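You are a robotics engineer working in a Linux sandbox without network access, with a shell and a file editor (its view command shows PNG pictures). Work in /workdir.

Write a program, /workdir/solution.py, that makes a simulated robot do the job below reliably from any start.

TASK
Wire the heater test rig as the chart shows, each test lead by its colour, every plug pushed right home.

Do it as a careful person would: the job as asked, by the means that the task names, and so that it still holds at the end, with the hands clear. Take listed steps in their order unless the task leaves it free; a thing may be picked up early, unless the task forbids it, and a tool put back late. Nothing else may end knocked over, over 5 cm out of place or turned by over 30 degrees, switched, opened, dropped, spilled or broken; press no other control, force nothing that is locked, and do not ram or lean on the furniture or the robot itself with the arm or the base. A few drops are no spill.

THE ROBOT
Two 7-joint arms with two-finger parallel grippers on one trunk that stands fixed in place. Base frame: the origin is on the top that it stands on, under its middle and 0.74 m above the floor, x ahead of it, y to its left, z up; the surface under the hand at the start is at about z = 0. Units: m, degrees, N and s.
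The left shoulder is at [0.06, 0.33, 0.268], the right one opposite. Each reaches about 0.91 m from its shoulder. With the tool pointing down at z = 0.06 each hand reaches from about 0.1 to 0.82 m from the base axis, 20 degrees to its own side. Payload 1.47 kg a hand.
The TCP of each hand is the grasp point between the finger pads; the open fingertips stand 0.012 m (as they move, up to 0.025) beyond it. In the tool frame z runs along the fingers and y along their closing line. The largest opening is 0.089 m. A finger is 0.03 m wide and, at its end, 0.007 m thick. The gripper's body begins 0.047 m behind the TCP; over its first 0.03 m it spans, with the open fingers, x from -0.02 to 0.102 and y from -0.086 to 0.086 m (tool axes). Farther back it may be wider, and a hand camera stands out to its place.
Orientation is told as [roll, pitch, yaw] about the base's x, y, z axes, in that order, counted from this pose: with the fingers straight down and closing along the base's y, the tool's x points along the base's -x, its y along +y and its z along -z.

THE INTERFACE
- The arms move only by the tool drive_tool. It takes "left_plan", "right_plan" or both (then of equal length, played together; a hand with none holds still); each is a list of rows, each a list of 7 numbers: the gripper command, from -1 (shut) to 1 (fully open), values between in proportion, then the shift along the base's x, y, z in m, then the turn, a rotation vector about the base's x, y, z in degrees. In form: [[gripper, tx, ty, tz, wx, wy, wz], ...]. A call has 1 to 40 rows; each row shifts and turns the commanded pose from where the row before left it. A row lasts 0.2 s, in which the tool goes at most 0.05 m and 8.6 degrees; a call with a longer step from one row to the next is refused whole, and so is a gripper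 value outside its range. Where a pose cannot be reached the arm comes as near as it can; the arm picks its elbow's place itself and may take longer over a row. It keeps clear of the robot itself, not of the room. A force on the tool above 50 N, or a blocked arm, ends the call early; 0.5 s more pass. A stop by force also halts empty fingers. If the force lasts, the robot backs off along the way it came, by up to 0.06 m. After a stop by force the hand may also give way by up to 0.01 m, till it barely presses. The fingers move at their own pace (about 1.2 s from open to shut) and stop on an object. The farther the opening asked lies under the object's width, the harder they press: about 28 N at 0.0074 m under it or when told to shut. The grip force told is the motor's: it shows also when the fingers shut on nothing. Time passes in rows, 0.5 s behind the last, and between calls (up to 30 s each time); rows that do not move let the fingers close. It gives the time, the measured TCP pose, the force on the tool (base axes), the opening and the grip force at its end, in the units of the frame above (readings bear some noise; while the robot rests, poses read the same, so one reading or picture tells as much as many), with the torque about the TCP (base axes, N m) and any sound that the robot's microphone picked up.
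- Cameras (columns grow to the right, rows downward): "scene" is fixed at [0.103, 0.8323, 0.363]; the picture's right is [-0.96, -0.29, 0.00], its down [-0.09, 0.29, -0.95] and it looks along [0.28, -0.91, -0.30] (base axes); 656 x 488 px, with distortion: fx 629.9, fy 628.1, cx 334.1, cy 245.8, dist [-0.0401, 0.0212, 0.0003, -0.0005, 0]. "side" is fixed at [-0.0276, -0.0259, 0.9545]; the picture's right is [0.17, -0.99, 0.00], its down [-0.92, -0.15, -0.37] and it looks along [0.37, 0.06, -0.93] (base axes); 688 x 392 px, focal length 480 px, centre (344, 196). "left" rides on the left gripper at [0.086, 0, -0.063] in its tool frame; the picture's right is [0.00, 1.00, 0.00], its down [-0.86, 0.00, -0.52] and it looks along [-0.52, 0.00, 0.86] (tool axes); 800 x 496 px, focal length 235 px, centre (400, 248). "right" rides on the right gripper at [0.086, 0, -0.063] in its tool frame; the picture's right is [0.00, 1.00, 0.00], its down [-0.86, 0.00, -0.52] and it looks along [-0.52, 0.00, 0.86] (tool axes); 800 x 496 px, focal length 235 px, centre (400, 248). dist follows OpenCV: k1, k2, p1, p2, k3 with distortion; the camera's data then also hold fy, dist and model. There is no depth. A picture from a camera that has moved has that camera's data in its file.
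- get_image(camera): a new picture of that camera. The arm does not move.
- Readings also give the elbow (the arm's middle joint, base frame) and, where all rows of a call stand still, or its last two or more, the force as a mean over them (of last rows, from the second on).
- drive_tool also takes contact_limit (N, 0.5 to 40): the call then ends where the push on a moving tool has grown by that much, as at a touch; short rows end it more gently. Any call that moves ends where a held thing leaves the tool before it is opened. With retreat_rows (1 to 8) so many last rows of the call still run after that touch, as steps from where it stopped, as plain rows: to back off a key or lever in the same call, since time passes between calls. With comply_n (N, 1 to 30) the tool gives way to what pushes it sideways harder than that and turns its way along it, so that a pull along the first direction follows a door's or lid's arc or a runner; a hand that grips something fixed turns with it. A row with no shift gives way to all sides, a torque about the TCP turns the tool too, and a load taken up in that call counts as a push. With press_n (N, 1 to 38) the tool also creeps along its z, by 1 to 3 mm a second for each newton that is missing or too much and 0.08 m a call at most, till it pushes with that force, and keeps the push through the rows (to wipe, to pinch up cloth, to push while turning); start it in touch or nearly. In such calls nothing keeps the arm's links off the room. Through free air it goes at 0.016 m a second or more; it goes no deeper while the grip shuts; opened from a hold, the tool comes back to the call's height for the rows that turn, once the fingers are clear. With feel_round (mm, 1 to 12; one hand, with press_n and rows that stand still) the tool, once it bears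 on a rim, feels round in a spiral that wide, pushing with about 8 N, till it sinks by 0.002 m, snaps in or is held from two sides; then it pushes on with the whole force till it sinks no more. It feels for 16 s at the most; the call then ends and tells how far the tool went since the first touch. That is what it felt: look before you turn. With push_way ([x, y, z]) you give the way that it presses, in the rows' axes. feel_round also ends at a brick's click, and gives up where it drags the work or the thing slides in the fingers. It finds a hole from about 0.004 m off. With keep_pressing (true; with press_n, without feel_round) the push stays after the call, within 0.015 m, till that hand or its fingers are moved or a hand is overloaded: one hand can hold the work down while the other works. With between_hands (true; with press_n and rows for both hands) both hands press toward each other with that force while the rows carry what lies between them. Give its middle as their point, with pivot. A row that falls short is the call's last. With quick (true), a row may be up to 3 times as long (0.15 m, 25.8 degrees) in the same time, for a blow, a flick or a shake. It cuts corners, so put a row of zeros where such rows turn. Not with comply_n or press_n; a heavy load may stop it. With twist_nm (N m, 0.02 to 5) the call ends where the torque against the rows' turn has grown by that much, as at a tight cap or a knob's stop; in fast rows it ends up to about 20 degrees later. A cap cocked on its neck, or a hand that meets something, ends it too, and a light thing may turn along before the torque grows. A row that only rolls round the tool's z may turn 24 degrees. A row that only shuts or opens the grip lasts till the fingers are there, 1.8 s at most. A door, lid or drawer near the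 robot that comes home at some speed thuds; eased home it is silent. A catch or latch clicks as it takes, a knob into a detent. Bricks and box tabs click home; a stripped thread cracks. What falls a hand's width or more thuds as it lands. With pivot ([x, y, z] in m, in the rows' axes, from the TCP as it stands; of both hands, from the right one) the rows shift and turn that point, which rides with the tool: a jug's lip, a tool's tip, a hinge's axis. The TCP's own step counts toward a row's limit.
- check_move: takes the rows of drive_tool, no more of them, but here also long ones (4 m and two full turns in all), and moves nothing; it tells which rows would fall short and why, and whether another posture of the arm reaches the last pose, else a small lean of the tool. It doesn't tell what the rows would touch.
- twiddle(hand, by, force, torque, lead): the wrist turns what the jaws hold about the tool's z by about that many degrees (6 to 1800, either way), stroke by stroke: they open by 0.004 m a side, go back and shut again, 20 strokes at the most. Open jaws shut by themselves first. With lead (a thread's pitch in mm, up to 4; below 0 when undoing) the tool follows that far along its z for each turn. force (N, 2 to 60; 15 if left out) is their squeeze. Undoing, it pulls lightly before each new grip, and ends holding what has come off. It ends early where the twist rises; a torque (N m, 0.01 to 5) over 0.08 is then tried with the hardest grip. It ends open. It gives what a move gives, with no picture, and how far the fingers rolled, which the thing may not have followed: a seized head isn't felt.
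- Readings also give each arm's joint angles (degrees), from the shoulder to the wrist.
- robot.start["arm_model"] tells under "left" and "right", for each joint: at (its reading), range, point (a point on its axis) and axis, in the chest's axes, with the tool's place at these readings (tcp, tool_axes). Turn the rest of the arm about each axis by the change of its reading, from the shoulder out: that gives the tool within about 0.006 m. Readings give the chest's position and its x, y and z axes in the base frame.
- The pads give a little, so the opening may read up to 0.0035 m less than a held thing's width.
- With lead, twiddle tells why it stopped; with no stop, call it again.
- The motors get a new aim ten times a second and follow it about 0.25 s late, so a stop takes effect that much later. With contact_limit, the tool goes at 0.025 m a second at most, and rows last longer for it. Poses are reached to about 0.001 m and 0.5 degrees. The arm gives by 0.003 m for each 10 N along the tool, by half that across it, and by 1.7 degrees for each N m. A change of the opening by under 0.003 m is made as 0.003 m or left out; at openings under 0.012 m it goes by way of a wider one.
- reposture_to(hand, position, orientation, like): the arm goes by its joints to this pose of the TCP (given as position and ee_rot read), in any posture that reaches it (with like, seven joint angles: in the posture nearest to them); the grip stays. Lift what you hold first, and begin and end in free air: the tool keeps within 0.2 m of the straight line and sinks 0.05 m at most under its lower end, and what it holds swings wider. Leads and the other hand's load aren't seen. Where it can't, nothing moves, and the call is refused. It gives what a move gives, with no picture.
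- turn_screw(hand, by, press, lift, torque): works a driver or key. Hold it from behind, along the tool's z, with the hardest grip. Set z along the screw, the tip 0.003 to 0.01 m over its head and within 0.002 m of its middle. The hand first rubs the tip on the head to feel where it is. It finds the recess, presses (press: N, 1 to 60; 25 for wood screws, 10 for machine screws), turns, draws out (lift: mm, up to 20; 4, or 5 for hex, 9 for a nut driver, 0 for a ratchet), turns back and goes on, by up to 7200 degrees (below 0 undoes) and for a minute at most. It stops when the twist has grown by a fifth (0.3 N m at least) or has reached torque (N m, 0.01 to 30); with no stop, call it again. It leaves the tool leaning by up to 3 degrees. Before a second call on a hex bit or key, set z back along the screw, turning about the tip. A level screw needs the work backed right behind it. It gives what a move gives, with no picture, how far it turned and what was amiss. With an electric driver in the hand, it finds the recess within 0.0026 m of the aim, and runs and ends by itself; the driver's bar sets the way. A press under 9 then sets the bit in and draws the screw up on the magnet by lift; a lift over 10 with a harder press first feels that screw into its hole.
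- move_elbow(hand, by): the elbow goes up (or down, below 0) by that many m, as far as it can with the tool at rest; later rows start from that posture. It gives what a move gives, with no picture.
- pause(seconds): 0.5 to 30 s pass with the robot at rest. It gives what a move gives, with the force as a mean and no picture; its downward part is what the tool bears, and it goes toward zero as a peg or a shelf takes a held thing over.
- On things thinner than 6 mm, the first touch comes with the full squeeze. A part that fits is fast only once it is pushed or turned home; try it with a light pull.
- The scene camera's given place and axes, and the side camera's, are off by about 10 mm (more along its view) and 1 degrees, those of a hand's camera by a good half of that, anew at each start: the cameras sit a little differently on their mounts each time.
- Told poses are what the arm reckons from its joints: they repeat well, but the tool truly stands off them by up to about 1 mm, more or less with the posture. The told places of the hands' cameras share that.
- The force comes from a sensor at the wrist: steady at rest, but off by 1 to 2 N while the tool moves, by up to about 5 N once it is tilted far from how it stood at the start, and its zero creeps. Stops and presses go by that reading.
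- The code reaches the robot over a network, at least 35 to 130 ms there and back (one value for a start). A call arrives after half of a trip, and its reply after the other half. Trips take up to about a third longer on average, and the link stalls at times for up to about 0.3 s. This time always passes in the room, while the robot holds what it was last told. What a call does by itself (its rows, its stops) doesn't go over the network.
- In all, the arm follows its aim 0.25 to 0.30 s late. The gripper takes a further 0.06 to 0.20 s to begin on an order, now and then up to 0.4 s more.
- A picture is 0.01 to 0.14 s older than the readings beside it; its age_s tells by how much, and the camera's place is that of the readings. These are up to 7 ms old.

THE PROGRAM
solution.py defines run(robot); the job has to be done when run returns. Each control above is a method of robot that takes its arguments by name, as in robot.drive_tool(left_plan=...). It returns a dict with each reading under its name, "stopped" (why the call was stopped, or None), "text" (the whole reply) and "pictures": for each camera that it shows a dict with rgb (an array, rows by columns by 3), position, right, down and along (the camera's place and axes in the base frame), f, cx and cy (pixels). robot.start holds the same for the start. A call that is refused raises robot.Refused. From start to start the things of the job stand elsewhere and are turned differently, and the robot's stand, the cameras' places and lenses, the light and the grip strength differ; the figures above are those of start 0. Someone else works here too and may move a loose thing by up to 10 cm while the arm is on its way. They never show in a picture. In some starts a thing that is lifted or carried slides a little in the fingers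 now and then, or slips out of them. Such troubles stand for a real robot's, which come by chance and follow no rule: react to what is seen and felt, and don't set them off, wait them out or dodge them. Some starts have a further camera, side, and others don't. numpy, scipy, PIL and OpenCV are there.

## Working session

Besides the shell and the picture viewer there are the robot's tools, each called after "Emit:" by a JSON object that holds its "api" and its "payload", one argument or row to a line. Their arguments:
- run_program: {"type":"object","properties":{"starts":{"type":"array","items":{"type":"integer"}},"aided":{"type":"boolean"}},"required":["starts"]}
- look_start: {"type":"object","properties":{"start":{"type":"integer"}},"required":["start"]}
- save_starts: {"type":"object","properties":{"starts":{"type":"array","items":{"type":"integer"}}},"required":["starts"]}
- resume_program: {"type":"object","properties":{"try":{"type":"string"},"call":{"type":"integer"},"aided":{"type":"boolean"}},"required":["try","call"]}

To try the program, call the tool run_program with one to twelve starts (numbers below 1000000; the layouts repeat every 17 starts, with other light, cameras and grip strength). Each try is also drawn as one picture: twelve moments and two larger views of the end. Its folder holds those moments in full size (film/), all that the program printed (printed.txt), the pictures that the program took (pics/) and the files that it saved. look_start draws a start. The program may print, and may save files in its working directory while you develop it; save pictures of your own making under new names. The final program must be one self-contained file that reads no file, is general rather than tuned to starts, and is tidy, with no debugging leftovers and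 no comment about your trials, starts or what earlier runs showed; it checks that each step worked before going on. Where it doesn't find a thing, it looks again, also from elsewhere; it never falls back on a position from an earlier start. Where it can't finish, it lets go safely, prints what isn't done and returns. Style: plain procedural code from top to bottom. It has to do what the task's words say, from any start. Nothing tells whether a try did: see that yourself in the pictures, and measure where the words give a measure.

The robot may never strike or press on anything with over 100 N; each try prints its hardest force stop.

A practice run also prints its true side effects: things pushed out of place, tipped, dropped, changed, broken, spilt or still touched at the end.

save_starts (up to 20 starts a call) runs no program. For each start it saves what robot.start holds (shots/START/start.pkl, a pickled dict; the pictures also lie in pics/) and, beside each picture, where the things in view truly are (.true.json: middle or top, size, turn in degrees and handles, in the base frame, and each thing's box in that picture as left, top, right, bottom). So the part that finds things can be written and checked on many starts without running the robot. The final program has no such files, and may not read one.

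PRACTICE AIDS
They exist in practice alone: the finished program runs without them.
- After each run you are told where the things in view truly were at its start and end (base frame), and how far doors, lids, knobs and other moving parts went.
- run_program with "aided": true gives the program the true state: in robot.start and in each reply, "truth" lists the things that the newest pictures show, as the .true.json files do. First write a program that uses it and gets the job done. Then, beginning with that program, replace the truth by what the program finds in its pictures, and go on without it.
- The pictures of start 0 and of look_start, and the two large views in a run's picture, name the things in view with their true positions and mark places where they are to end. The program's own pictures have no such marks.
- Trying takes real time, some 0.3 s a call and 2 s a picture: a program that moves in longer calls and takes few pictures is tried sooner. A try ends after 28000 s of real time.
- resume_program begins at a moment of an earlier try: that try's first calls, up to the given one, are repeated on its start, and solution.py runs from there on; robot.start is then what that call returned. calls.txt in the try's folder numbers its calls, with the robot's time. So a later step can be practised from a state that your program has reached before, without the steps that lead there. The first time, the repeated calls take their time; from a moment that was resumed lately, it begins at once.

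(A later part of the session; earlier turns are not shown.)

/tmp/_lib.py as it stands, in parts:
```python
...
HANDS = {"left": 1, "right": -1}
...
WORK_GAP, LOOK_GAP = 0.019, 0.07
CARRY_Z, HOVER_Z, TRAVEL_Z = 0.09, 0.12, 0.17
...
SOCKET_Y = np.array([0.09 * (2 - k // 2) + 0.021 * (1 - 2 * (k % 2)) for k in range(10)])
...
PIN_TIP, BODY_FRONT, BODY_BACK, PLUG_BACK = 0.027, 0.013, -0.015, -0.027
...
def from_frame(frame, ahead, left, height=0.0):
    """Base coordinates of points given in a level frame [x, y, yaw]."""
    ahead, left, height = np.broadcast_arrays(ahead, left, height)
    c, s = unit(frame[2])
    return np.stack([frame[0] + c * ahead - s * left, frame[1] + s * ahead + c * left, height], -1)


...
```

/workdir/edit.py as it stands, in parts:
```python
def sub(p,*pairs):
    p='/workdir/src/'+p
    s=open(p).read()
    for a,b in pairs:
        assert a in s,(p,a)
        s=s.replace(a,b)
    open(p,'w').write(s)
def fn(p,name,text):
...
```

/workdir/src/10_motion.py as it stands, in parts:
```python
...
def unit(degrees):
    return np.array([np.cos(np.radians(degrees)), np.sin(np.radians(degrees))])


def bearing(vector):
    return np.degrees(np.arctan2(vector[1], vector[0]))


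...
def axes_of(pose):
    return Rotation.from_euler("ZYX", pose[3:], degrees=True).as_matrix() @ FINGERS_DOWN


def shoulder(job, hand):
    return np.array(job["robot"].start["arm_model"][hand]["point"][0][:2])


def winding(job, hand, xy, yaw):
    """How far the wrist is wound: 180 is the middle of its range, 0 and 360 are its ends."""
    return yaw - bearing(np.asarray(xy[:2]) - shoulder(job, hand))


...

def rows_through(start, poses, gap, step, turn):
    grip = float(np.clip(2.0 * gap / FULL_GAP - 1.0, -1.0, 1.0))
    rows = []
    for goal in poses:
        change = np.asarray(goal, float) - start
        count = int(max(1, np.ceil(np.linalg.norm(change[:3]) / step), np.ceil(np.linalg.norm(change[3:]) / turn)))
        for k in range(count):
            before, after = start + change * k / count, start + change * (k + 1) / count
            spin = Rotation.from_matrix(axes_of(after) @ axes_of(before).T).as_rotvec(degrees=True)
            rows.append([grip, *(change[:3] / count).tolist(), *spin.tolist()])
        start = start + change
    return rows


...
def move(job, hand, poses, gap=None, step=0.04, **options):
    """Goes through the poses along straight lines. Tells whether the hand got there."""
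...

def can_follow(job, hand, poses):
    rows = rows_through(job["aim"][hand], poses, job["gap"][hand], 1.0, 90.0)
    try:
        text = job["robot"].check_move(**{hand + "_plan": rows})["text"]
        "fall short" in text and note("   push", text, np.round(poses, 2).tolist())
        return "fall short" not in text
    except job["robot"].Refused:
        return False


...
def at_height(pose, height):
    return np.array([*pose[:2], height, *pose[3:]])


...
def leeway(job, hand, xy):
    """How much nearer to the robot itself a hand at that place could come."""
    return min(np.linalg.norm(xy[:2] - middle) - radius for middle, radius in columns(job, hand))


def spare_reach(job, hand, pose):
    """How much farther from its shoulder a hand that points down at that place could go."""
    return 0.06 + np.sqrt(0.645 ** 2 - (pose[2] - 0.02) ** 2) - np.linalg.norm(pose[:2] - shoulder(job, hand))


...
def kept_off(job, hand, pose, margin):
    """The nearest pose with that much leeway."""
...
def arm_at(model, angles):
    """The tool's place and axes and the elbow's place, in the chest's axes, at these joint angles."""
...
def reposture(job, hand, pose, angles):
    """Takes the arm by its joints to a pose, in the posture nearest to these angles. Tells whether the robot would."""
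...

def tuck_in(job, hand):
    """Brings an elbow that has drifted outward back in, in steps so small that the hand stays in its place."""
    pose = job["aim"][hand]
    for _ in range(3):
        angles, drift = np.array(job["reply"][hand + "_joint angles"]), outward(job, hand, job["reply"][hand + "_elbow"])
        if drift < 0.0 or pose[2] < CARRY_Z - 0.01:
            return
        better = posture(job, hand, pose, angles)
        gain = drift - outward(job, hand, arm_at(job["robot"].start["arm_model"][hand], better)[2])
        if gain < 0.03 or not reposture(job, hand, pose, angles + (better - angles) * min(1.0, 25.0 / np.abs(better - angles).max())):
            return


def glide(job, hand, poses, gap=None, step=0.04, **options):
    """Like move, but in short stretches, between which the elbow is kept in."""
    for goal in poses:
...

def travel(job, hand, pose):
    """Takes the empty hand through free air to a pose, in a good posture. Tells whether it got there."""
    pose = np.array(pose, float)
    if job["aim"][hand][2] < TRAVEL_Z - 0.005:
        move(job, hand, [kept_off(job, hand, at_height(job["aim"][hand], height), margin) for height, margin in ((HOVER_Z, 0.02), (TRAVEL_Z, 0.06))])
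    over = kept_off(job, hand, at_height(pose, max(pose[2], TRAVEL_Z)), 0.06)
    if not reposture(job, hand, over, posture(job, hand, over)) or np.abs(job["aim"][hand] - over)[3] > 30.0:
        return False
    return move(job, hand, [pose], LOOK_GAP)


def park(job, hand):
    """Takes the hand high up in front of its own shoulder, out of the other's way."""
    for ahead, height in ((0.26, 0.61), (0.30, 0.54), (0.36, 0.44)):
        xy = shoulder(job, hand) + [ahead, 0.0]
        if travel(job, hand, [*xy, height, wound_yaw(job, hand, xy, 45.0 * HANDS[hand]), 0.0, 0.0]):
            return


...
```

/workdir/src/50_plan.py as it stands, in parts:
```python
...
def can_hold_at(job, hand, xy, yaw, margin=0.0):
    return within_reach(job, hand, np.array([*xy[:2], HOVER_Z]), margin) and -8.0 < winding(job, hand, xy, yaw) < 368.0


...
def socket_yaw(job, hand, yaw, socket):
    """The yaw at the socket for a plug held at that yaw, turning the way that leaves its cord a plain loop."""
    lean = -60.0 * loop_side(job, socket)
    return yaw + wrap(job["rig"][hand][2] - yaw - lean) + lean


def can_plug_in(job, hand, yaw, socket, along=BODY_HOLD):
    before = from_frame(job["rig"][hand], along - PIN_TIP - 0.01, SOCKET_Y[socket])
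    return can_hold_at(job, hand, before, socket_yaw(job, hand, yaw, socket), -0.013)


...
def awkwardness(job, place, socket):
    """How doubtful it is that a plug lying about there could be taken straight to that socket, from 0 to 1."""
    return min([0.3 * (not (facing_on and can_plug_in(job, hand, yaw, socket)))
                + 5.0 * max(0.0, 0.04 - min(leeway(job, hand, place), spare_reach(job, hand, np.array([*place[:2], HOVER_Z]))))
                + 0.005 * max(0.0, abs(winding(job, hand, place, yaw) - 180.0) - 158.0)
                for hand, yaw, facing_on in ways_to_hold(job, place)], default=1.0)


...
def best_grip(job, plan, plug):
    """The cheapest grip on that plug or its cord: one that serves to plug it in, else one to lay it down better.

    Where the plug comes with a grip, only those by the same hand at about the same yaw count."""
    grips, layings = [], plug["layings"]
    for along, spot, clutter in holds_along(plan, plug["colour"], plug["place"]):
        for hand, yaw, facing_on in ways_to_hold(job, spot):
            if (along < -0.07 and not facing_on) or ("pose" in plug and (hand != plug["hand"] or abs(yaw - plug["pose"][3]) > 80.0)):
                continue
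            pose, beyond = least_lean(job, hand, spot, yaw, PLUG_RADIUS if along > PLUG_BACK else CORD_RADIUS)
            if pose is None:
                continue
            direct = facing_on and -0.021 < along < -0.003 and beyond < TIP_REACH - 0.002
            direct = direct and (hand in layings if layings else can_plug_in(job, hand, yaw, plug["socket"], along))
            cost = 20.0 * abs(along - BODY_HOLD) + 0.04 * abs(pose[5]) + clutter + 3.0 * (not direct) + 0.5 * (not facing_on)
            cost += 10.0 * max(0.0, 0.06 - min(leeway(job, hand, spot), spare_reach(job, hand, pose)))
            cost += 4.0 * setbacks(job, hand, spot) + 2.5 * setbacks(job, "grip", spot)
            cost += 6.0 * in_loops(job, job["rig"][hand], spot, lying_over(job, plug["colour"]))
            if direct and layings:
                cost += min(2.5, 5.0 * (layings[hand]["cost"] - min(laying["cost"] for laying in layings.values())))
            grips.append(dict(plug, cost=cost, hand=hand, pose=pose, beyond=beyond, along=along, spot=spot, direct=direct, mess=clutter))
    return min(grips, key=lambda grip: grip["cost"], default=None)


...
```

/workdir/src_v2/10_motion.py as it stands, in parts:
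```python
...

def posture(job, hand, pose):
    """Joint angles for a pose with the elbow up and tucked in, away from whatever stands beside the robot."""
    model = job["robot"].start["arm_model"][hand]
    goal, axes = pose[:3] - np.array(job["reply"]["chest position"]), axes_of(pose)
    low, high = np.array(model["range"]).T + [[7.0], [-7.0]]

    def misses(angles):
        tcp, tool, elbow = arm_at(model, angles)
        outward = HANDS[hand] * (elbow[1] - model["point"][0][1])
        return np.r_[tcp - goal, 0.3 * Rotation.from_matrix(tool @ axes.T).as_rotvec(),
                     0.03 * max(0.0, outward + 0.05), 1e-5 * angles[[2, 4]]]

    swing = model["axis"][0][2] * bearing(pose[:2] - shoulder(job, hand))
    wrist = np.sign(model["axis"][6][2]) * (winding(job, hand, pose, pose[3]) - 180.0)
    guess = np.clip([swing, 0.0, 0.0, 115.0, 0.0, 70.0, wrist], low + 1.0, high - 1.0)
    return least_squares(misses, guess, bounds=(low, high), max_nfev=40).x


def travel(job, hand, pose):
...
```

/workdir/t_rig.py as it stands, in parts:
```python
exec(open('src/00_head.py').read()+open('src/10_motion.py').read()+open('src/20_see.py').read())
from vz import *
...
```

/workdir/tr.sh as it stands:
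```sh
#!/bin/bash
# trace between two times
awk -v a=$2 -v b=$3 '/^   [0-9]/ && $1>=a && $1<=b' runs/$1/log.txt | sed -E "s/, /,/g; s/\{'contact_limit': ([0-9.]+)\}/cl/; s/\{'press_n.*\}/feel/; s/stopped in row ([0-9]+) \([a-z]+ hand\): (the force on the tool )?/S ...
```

View /workdir/v/a.png

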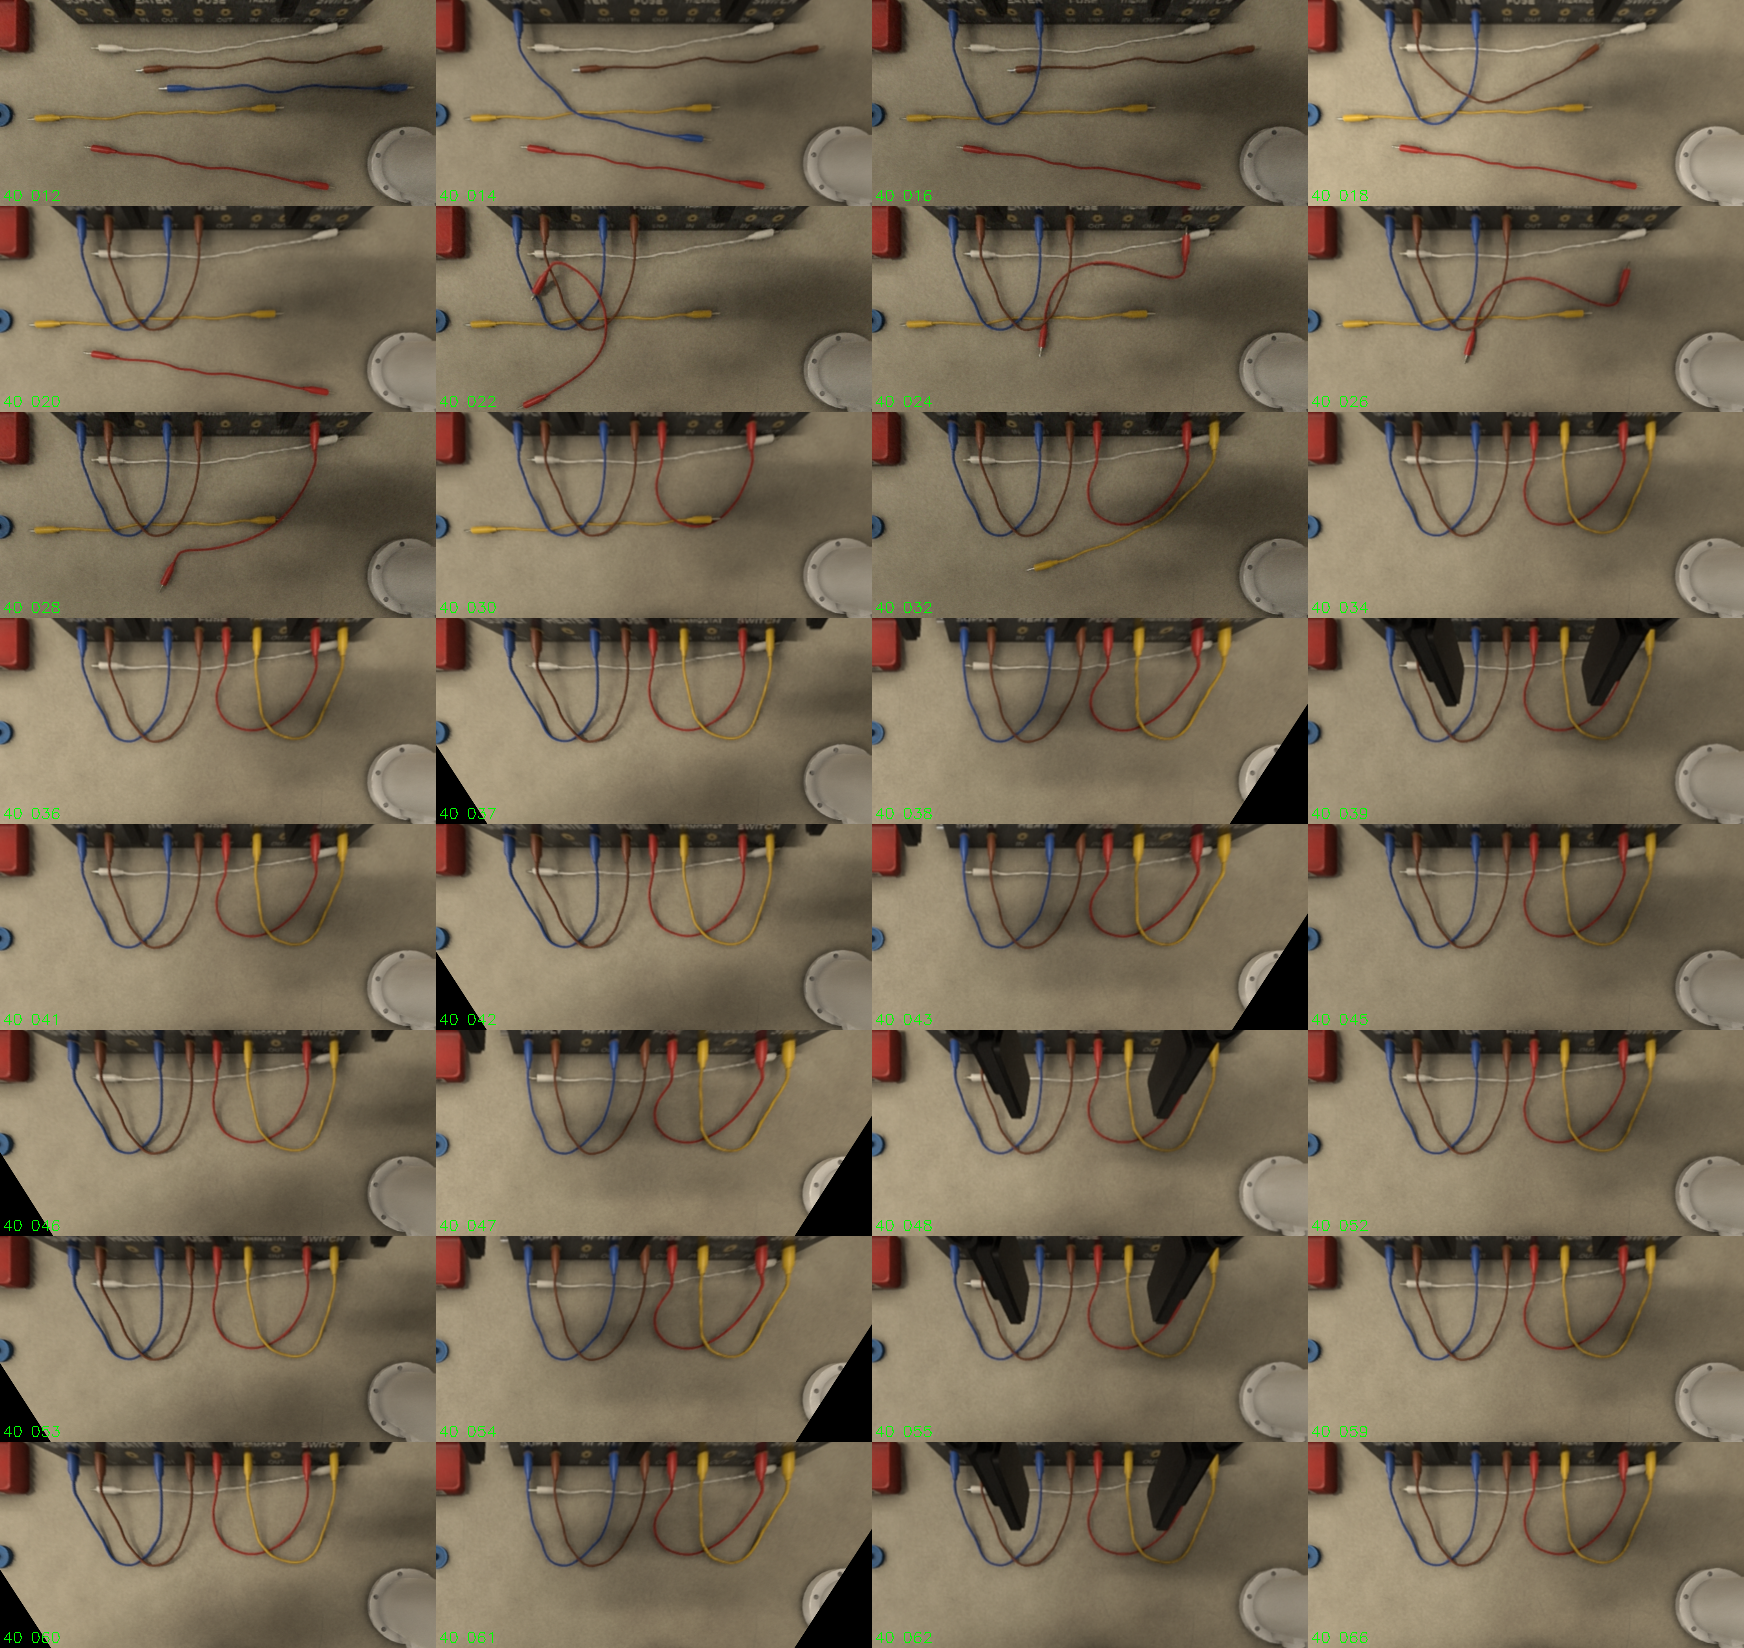

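```bash
cd /workdir && cp -r src src_v3 && cat > /tmp/e1.py <<'EOF'
import sys; sys.path.insert(0,'/workdir')
from edit import *
fn('10_motion.py','can_follow','')
fn('10_motion.py','outward','')
fn('10_motion.py','posture','''
def posture(job, hand, pose):
    """Joint angles for a pose with the elbow up and tucked in, away from whatever stands beside the robot."""
    model, foot = job["robot"].start["arm_model"][hand], shoulder(job, hand)
    goal, axes = pose[:3] - np.array(job["reply"]["chest position"]), axes_of(pose)
    low, high = np.array(model["range"]).T + [[7.0], [-7.0]]

    def misses(angles):
        tcp, tool, elbow = arm_at(model, angles)
        return np.r_[tcp - goal, 0.3 * Rotation.from_matrix(tool @ axes.T).as_rotvec(),
                     0.03 * max(0.0, HANDS[hand] * (elbow[1] - foot[1]) + 0.05),
                     2e-5 * angles[[2, 4]], 1e-4 * max(0.0, abs(angles[0]) - 110.0)]

    swing = model["axis"][0][2] * bearing(pose[:2] - foot)
    wrist = np.sign(model["axis"][6][2]) * (winding(job, hand, pose, pose[3]) - 180.0)
    guess = np.clip([swing, 0.0, 0.0, 115.0, 0.0, 70.0, wrist], low + 1.0, high - 1.0)
    return least_squares(misses, guess, bounds=(low, high), max_nfev=40).x
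''')
fn('10_motion.py','tuck_in','''
def tuck_in(job, hand):
    """Brings an arm that has drifted from its best posture back to it, in steps so small that the hand stays in its place."""
    pose = job["aim"][hand]
    if pose[2] < CARRY_Z - 0.01:
        return
    best, stride = posture(job, hand, pose), 25.0 if pose[2] < 0.2 else 45.0
    for _ in range(7):
        angles = np.array(job["reply"][hand + "_joint angles"])
        drift = np.abs(best - angles).max()
        if drift < 22.0 or not reposture(job, hand, pose, angles + (best - angles) * min(1.0, stride / drift)):
            return
        if np.abs(best - job["reply"][hand + "_joint angles"]).max() > drift - 5.0:
            return
''')
fn('10_motion.py','travel','''
def travel(job, hand, pose):
    """Takes the empty hand through free air to a pose, in a good posture. Tells whether it got there."""
    pose, foot = np.array(pose, float), shoulder(job, hand)
    if job["aim"][hand][2] < TRAVEL_Z - 0.005:
        move(job, hand, [kept_off(job, hand, at_height(job["aim"][hand], height), margin)
                         for height, margin in ((HOVER_Z, 0.02), (TRAVEL_Z, 0.06))])
    over = kept_off(job, hand, at_height(pose, max(pose[2], TRAVEL_Z)), 0.06)
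    near, far = sorted([job["aim"][hand], over], key=lambda end: np.linalg.norm(end[:2] - foot))
    swing = bearing(far[:2] - foot) - bearing(near[:2] - foot)
    if abs(swing) > 35.0 and np.linalg.norm(far[:2] - foot) > 0.5 and near[2] > 0.4:
        # The arm makes its wide swings drawn in, clear of what stands around the bench.
        drawn_in = kept_off(job, hand, [*foot + 0.38 * unit(bearing(far[:2] - foot)), 0.35, near[3] + swing, 0.0, 0.0], 0.06)
        reposture(job, hand, drawn_in, posture(job, hand, drawn_in))
    if not reposture(job, hand, over, posture(job, hand, over)) or np.abs(job["aim"][hand] - over)[3] > 30.0:
        return False
    return move(job, hand, [pose], LOOK_GAP)
''')
sub('10_motion.py',('''def rows_through(''','''def wrist_strain(job, hand, xy, yaw):
    """By how many degrees the wrist would be too near an end of its range, with the elbow tucked in."""
    offset = xy[:2] - shoulder(job, hand)
    tucked = np.clip(4.0 * (0.45 - np.linalg.norm(offset)), 0.0, 0.65) * bearing(offset)
    return max(0.0, abs(winding(job, hand, xy, yaw) + tucked - 180.0) - 158.0)


def rows_through('''))
sub('40_survey.py',('> 0.26:','> 0.29:'))
sub('50_plan.py',('''+ 0.005 * max(0.0, abs(winding(job, hand, place, yaw) - 180.0) - 158.0)''','''+ 0.005 * wrist_strain(job, hand, place, yaw)'''),
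 ('''            cost += 10.0 * max(0.0, 0.06 - min(leeway(job, hand, spot), spare_reach(job, hand, pose)))
''','''            cost += 10.0 * max(0.0, 0.06 - min(leeway(job, hand, spot), spare_reach(job, hand, pose)))
            cost += 0.02 * wrist_strain(job, hand, spot, yaw)
'''),
 ('''    before = from_frame(job["rig"][hand], along - PIN_TIP - 0.01, SOCKET_Y[socket])
    return can_hold_at(job, hand, before, socket_yaw(job, hand, yaw, socket), -0.013)''',
  '''    before = from_frame(job["rig"][hand], along - PIN_TIP - 0.006, SOCKET_Y[socket])
    return can_hold_at(job, hand, before, socket_yaw(job, hand, yaw, socket), -0.003)'''))
EOF
python3 /tmp/e1.py; grep -n "refused" runs/015*/log.txt | cut -c1-260; ./tr.sh 015_start42 520 545 | head -20
```

```text
runs/015_start38/log.txt:50:refused it found no way there; nothing moved
runs/015_start38/log.txt:53:refused it found no way there; nothing moved
runs/015_start40/log.txt:53:refused it found no way there; nothing moved
runs/015_start42/log.txt:52:refused it found no way there; nothing moved
runs/015_start42/log.txt:54:refused it found no way there; nothing moved
runs/015_start42/log.txt:249:refused it found no way there; nothing moved
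runs/015_start46/log.txt:136:refused it found no way there; nothing moved
runs/015_start46/log.txt:230:refused it found no way there; nothing moved
runs/015_start49/log.txt:6:refused it found no way there; nothing moved
runs/015_start49/log.txt:26:refused it found no way there; nothing moved
runs/015_start49/log.txt:27:refused it found no way there; nothing moved
runs/015_start49/log.txt:28:refused it found no way there; nothing moved
522.8 l 4 [0.2453,0.1223,0.0909] [-0.3,-0.2,61.3] F [0.4,-0.4,0.1] gap 0.0116 cl  
526.2 l 4 [0.2437,0.054,0.0905] [-0.2,-0.1,49.5] F [0.4,0.0,0.5] gap 0.0116 cl  
529.5 l 4 [0.2421,-0.0136,0.0911] [-0.1,-0.3,37.3] F [0.7,0.0,0.0] gap 0.0116 cl  
532.9 l 4 [0.2404,-0.0801,0.0892] [0.0,0.2,25.7] F [0.4,-0.3,0.1] gap 0.0116 cl  
536.2 l 4 [0.2384,-0.149,0.0898] [0.2,-0.1,13.5] F [0.2,0.0,0.3] gap 0.0116 cl  
539.6 l 4 [0.2364,-0.2159,0.0892] [0.1,-0.2,1.8] F [0.5,0.0,0.4] gap 0.0116 cl  
543.0 l 4 [0.2356,-0.2674,0.0897] [-0.1,0.2,-7.4] F [0.5,-0.2,0.6] gap 0.0116 cl  
543.9 l 1 [0.2356,-0.2674,0.0899] [-0.1,0.1,-7.4] F [0.6,-0.1,0.4] gap 0.0116 cl  
```

```bash
cd /workdir && cat runs/01[345]*/log.txt | grep -o "stopped in row.*" | sed -E 's/[0-9.]+/N/g; s/(left|right)/H/g' | cut -c1-120 | sort | uniq -c | sort -rn | head; ./tr.sh 015_start42 575 600 | cut -c1-200 | tail -6; grep -n "   push" runs/015*/log.txt | cut -c1-330 | head -5
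```

```text
     80 stopped in row N (H hand): the force on the tool changed by as much as was asked; the commanded pose now l
     46 stopped in row N (H hand): it sank and bears again, or is held from two sides; the commanded pose is now t
     42 stopped in row N (H hand): the force on the tool changed by as much as was asked; the commanded pose now li
     30 stopped in row N (H hand): it sank and bears again, or is held from two sides; the commanded pose is now th
     27 stopped in row N (H hand): the force on the tool changed by as much as was asked; the commanded pose now 
      4 stopped in row N (H hand): the arm was blocked (upper arm on something outside); the commanded pose is now
      2 stopped in row N (H hand): the arm was blocked (forearm on something outside); the commanded pose is now 
      1 stopped in row N (H hand): the held thing H the tool; the commanded pose is now the measured one
      1 stopped in row N (H hand): the force on the tool passed its limit at N N (the readings are from after the 
      1 stopped in row N (H hand): the arm was blocked; the commanded pose is now the measured one
584.7 l 4 [0.205,0.0869,0.0703] [0.0,0.4,54.6] F [0.6,0.0,0.6] gap 0.0191   
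587.8 l 12 [0.2051,0.087,0.0258] [-0.1,0.4,54.6] F [0.5,0.0,0.6] gap 0.0191 cl  
589.2 l 1 [0.205,0.087,0.0258] [-0.1,0.4,54.6] F [0.6,0.0,0.8] gap 0.0119   
592.4 l 4 [0.2049,0.0875,0.0907] [-0.1,0.4,54.6] F [0.6,-0.1,0.3] gap 0.0119 cl  
595.5 l 4 [0.2104,0.025,0.09] [0.0,0.3,43.6] F [0.5,0.0,0.5] gap 0.0119 cl  
598.7 l 4 [0.2155,-0.037,0.0904] [-0.3,0.5,32.8] F [0.7,0.1,0.3] gap 0.0119 cl  
runs/015_start40/log.txt:169:   push left hand would fall short: row 2, 3, 4 (row 2: the arm is stretched; short by 0.149 m and 0.0 degrees; another posture of the arm reaches the last pose) [[0.26, -0.31, 0.09, 264.0, -0.3, -0.3], [0.29, -0.31, 0.42, 264.0, -0.3, -0.3], [0.25, -0.12, 0.42, 118.22, 0.0, 0.0], [0.25, -0.12, 0.38,
runs/015_start40/log.txt:170:   push left hand would fall short: row 2, 3, 4 (row 2: the arm is stretched; short by 0.067 m and 7.0 degrees; another posture of the arm reaches the last pose) [[0.26, -0.31, 0.09, 264.0, -0.3, -0.3], [0.28, -0.26, 0.42, 227.56, -0.22, -0.22], [0.25, -0.12, 0.42, 118.22, 0.0, 0.0], [0.25, -0.12, 0.
runs/015_start40/log.txt:171:   push left hand would fall short: row 2 (row 2: the arm would meet the other arm; short by 0.023 m and 5.0 degrees; another posture of the arm reaches the last pose) [[0.26, -0.31, 0.09, 264.0, -0.3, -0.3], [0.26, -0.21, 0.42, 191.11, -0.15, -0.15], [0.25, -0.12, 0.42, 118.22, 0.0, 0.0], [0.25, -0.
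runs/015_start40/log.txt:355:   push left hand would fall short: row 2 (row 2: the arm is stretched; short by 0.01 m and 0.0 degrees; another posture of the arm reaches the last pose) [[0.29, -0.22, 0.09, -11.44, 0.0, 0.0], [0.29, -0.22, 0.42, -11.44, 0.0, 0.0], [0.18, 0.03, 0.42, -65.0, 0.0, 0.0], [0.18, 0.03, 0.38, -65.0, 0.0,
runs/015_start40/log.txt:490:   push right hand would fall short: row 2, 3, 4, 5 (row 2: the arm would meet the other arm; short by 0.027 m and 0.0 degrees; another posture of the arm reaches the last pose) [[0.28, 0.24, 0.09, 79.74, 0.0, 0.0], [0.28, 0.24, 0.42, 79.74, 0.0, 0.0], [0.16, 0.01, 0.42, 268.3, 0.0, 0.0], [0.16, 0.01
```

```bash
cd /workdir && for r in 015_start42 015_start41 015_start46 015_start49; do grep -B3 "^lay down" runs/$r/log.txt | grep -B2 -A1 "changed by" | sed -E "s/, /,/g; s/\{'contact_limit': ([0-9.]+)\}/cl/; s/ el \[[^]]*\] q \[[^]]*\]//" | cut -c1-120; done; for r in 015_start41 015_start46 015_start49; do ./lg.sh $r | grep -v -E "^... .{15,45} [fp][0-9]+ OK$"; done
```

```text
   298.8 r 4 [0.279,0.0016,0.0881] [-11.9,-0.2,83.6] F [0.2,-0.9,-0.7] gap 0.0125 cl  
   306.0 r 9 [0.2793,0.0015,0.2534] [-12.0,-0.2,83.6] F [0.2,-0.7,-0.7] gap 0.0119 cl  
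   311.6 r 9 [0.2794,0.0013,0.367] [-12.0,-0.4,83.7] F [0.0,-1.7,-5.4] gap 0.0116 cl  stopped in row 7 (right hand): the
lay down [-0.168  0.1   93.579]
--
   473.1 r 12 [0.1093,0.1244,0.0254] [-0.1,0.1,102.2] F [-0.1,-0.5,-0.2] gap 0.0185 cl  stopped in row 12 (right hand): 
   474.5 r 1 [0.1092,0.1243,0.0254] [-0.1,0.1,102.2] F [-0.2,-0.7,-0.3] gap 0.0116   
fly 8 0.01 [-0.246  0.042 87.   ]
   829.2 r 4 [0.3356,0.1761,0.0902] [0.1,0.1,115.1] F [-0.3,-0.2,-0.3] gap 0.0123 cl  
   833.1 r 9 [0.3366,0.1761,0.1604] [-0.1,0.0,115.1] F [-0.2,-0.2,0.7] gap 0.0123 cl  stopped in row 5 (right hand): the
lay down [-0.084  0.28  66.835]
lay down [-0.084  0.26  76.272]
--
   707.1 r 12 [0.1688,-0.009,0.0299] [0.0,0.3,140.5] F [-0.7,-0.3,1.4] gap 0.0189 cl  stopped in row 12 (right hand): th
   708.5 r 1 [0.1679,-0.0092,0.03] [0.1,0.3,140.6] F [-0.5,0.4,-0.3] gap 0.0115   

028 red5 Rd c0.0 t 11.7 0 fly 8 10 !!777.5: the arm was blocked (upper lay [-132 280 83.3]
030 red5 Rd c1.1 >d-4 m0.3 t 12.3 -0.2 fly 8 10 lay [-84 280 66.8]
034 red5 Ld c0.1 t 11.7 0 f14 OK 92/-0.6 96/-0.7 96/0.5 92/-0.4 94/-1.8 95/-0.5 90/-2.1 95/-1.9 93/-1.6 96/-3.9
039

024 blu0 Lr c3.8 >r4 r-12 !!564.3: the force on the tool pass t 11.5 2.4 lay [-84 260 76.3]
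028 blu3 Rd c0.2 >r-24 m0.9 t 11.5 4.8 lay [-240 80 89.3]
032 red5 Rd c0.0 t 11.5 0.3 fly 8 0 feel 0.3 off [ 11 -0.3 -2 ] P 22 1.1 F p20 OK
034 red5 Ld c0.2 t 11.5 0 f13 OK 93/-0.0 96/-1.2 95/1.6 91/-0.6 95/-0.6 96/-0.8 92/-2.8 95/-1.2 94/-1.5 97/-2.8
039
 REF REF REF REF
014 whi2 Ld c0.3 t 11.6 0 feel 1.2 off [ 12.7 0.6 -2.9] P 23 1.4 F p12 OK
016 bro1 Ld c0.0 t 11.6 0 fly 4 140 p14 OK !!379.6: the force on the tool pass
020 yel6 Rd c0.1 t 11.6 0.6 fly 6 250 feel -1.5 off [ 4.7 -0.5 -5.9] lay [-96 280 89.4]
022 yel6 Rd c0.0 t 11.6 -0.1 fly 6 240 feel 0.4 off [ 4.4 -1.2 2.8] lay [-144 280 86.9]
026 blu3 Rr c3.3 >r-8 t 11.6 0.4 lay [ -84 -40 -23.9 ]
034 yel9 Rd c0.2 >d-4 t 11.6 0.2 fly 6 70 feel 1.3 off [ 10.5 -0.2 -1.3] P 22 1.5 F p15 OK
036 yel9 Rd c0.0 t 12.5 0.2 f19 OK 94/0.0 96/-1.1 96/-0.4 91/0.1 93/-1.2 94/-0.2 94/-3.5 95/-0.6 93/-1.2 97/-3.0
041
```

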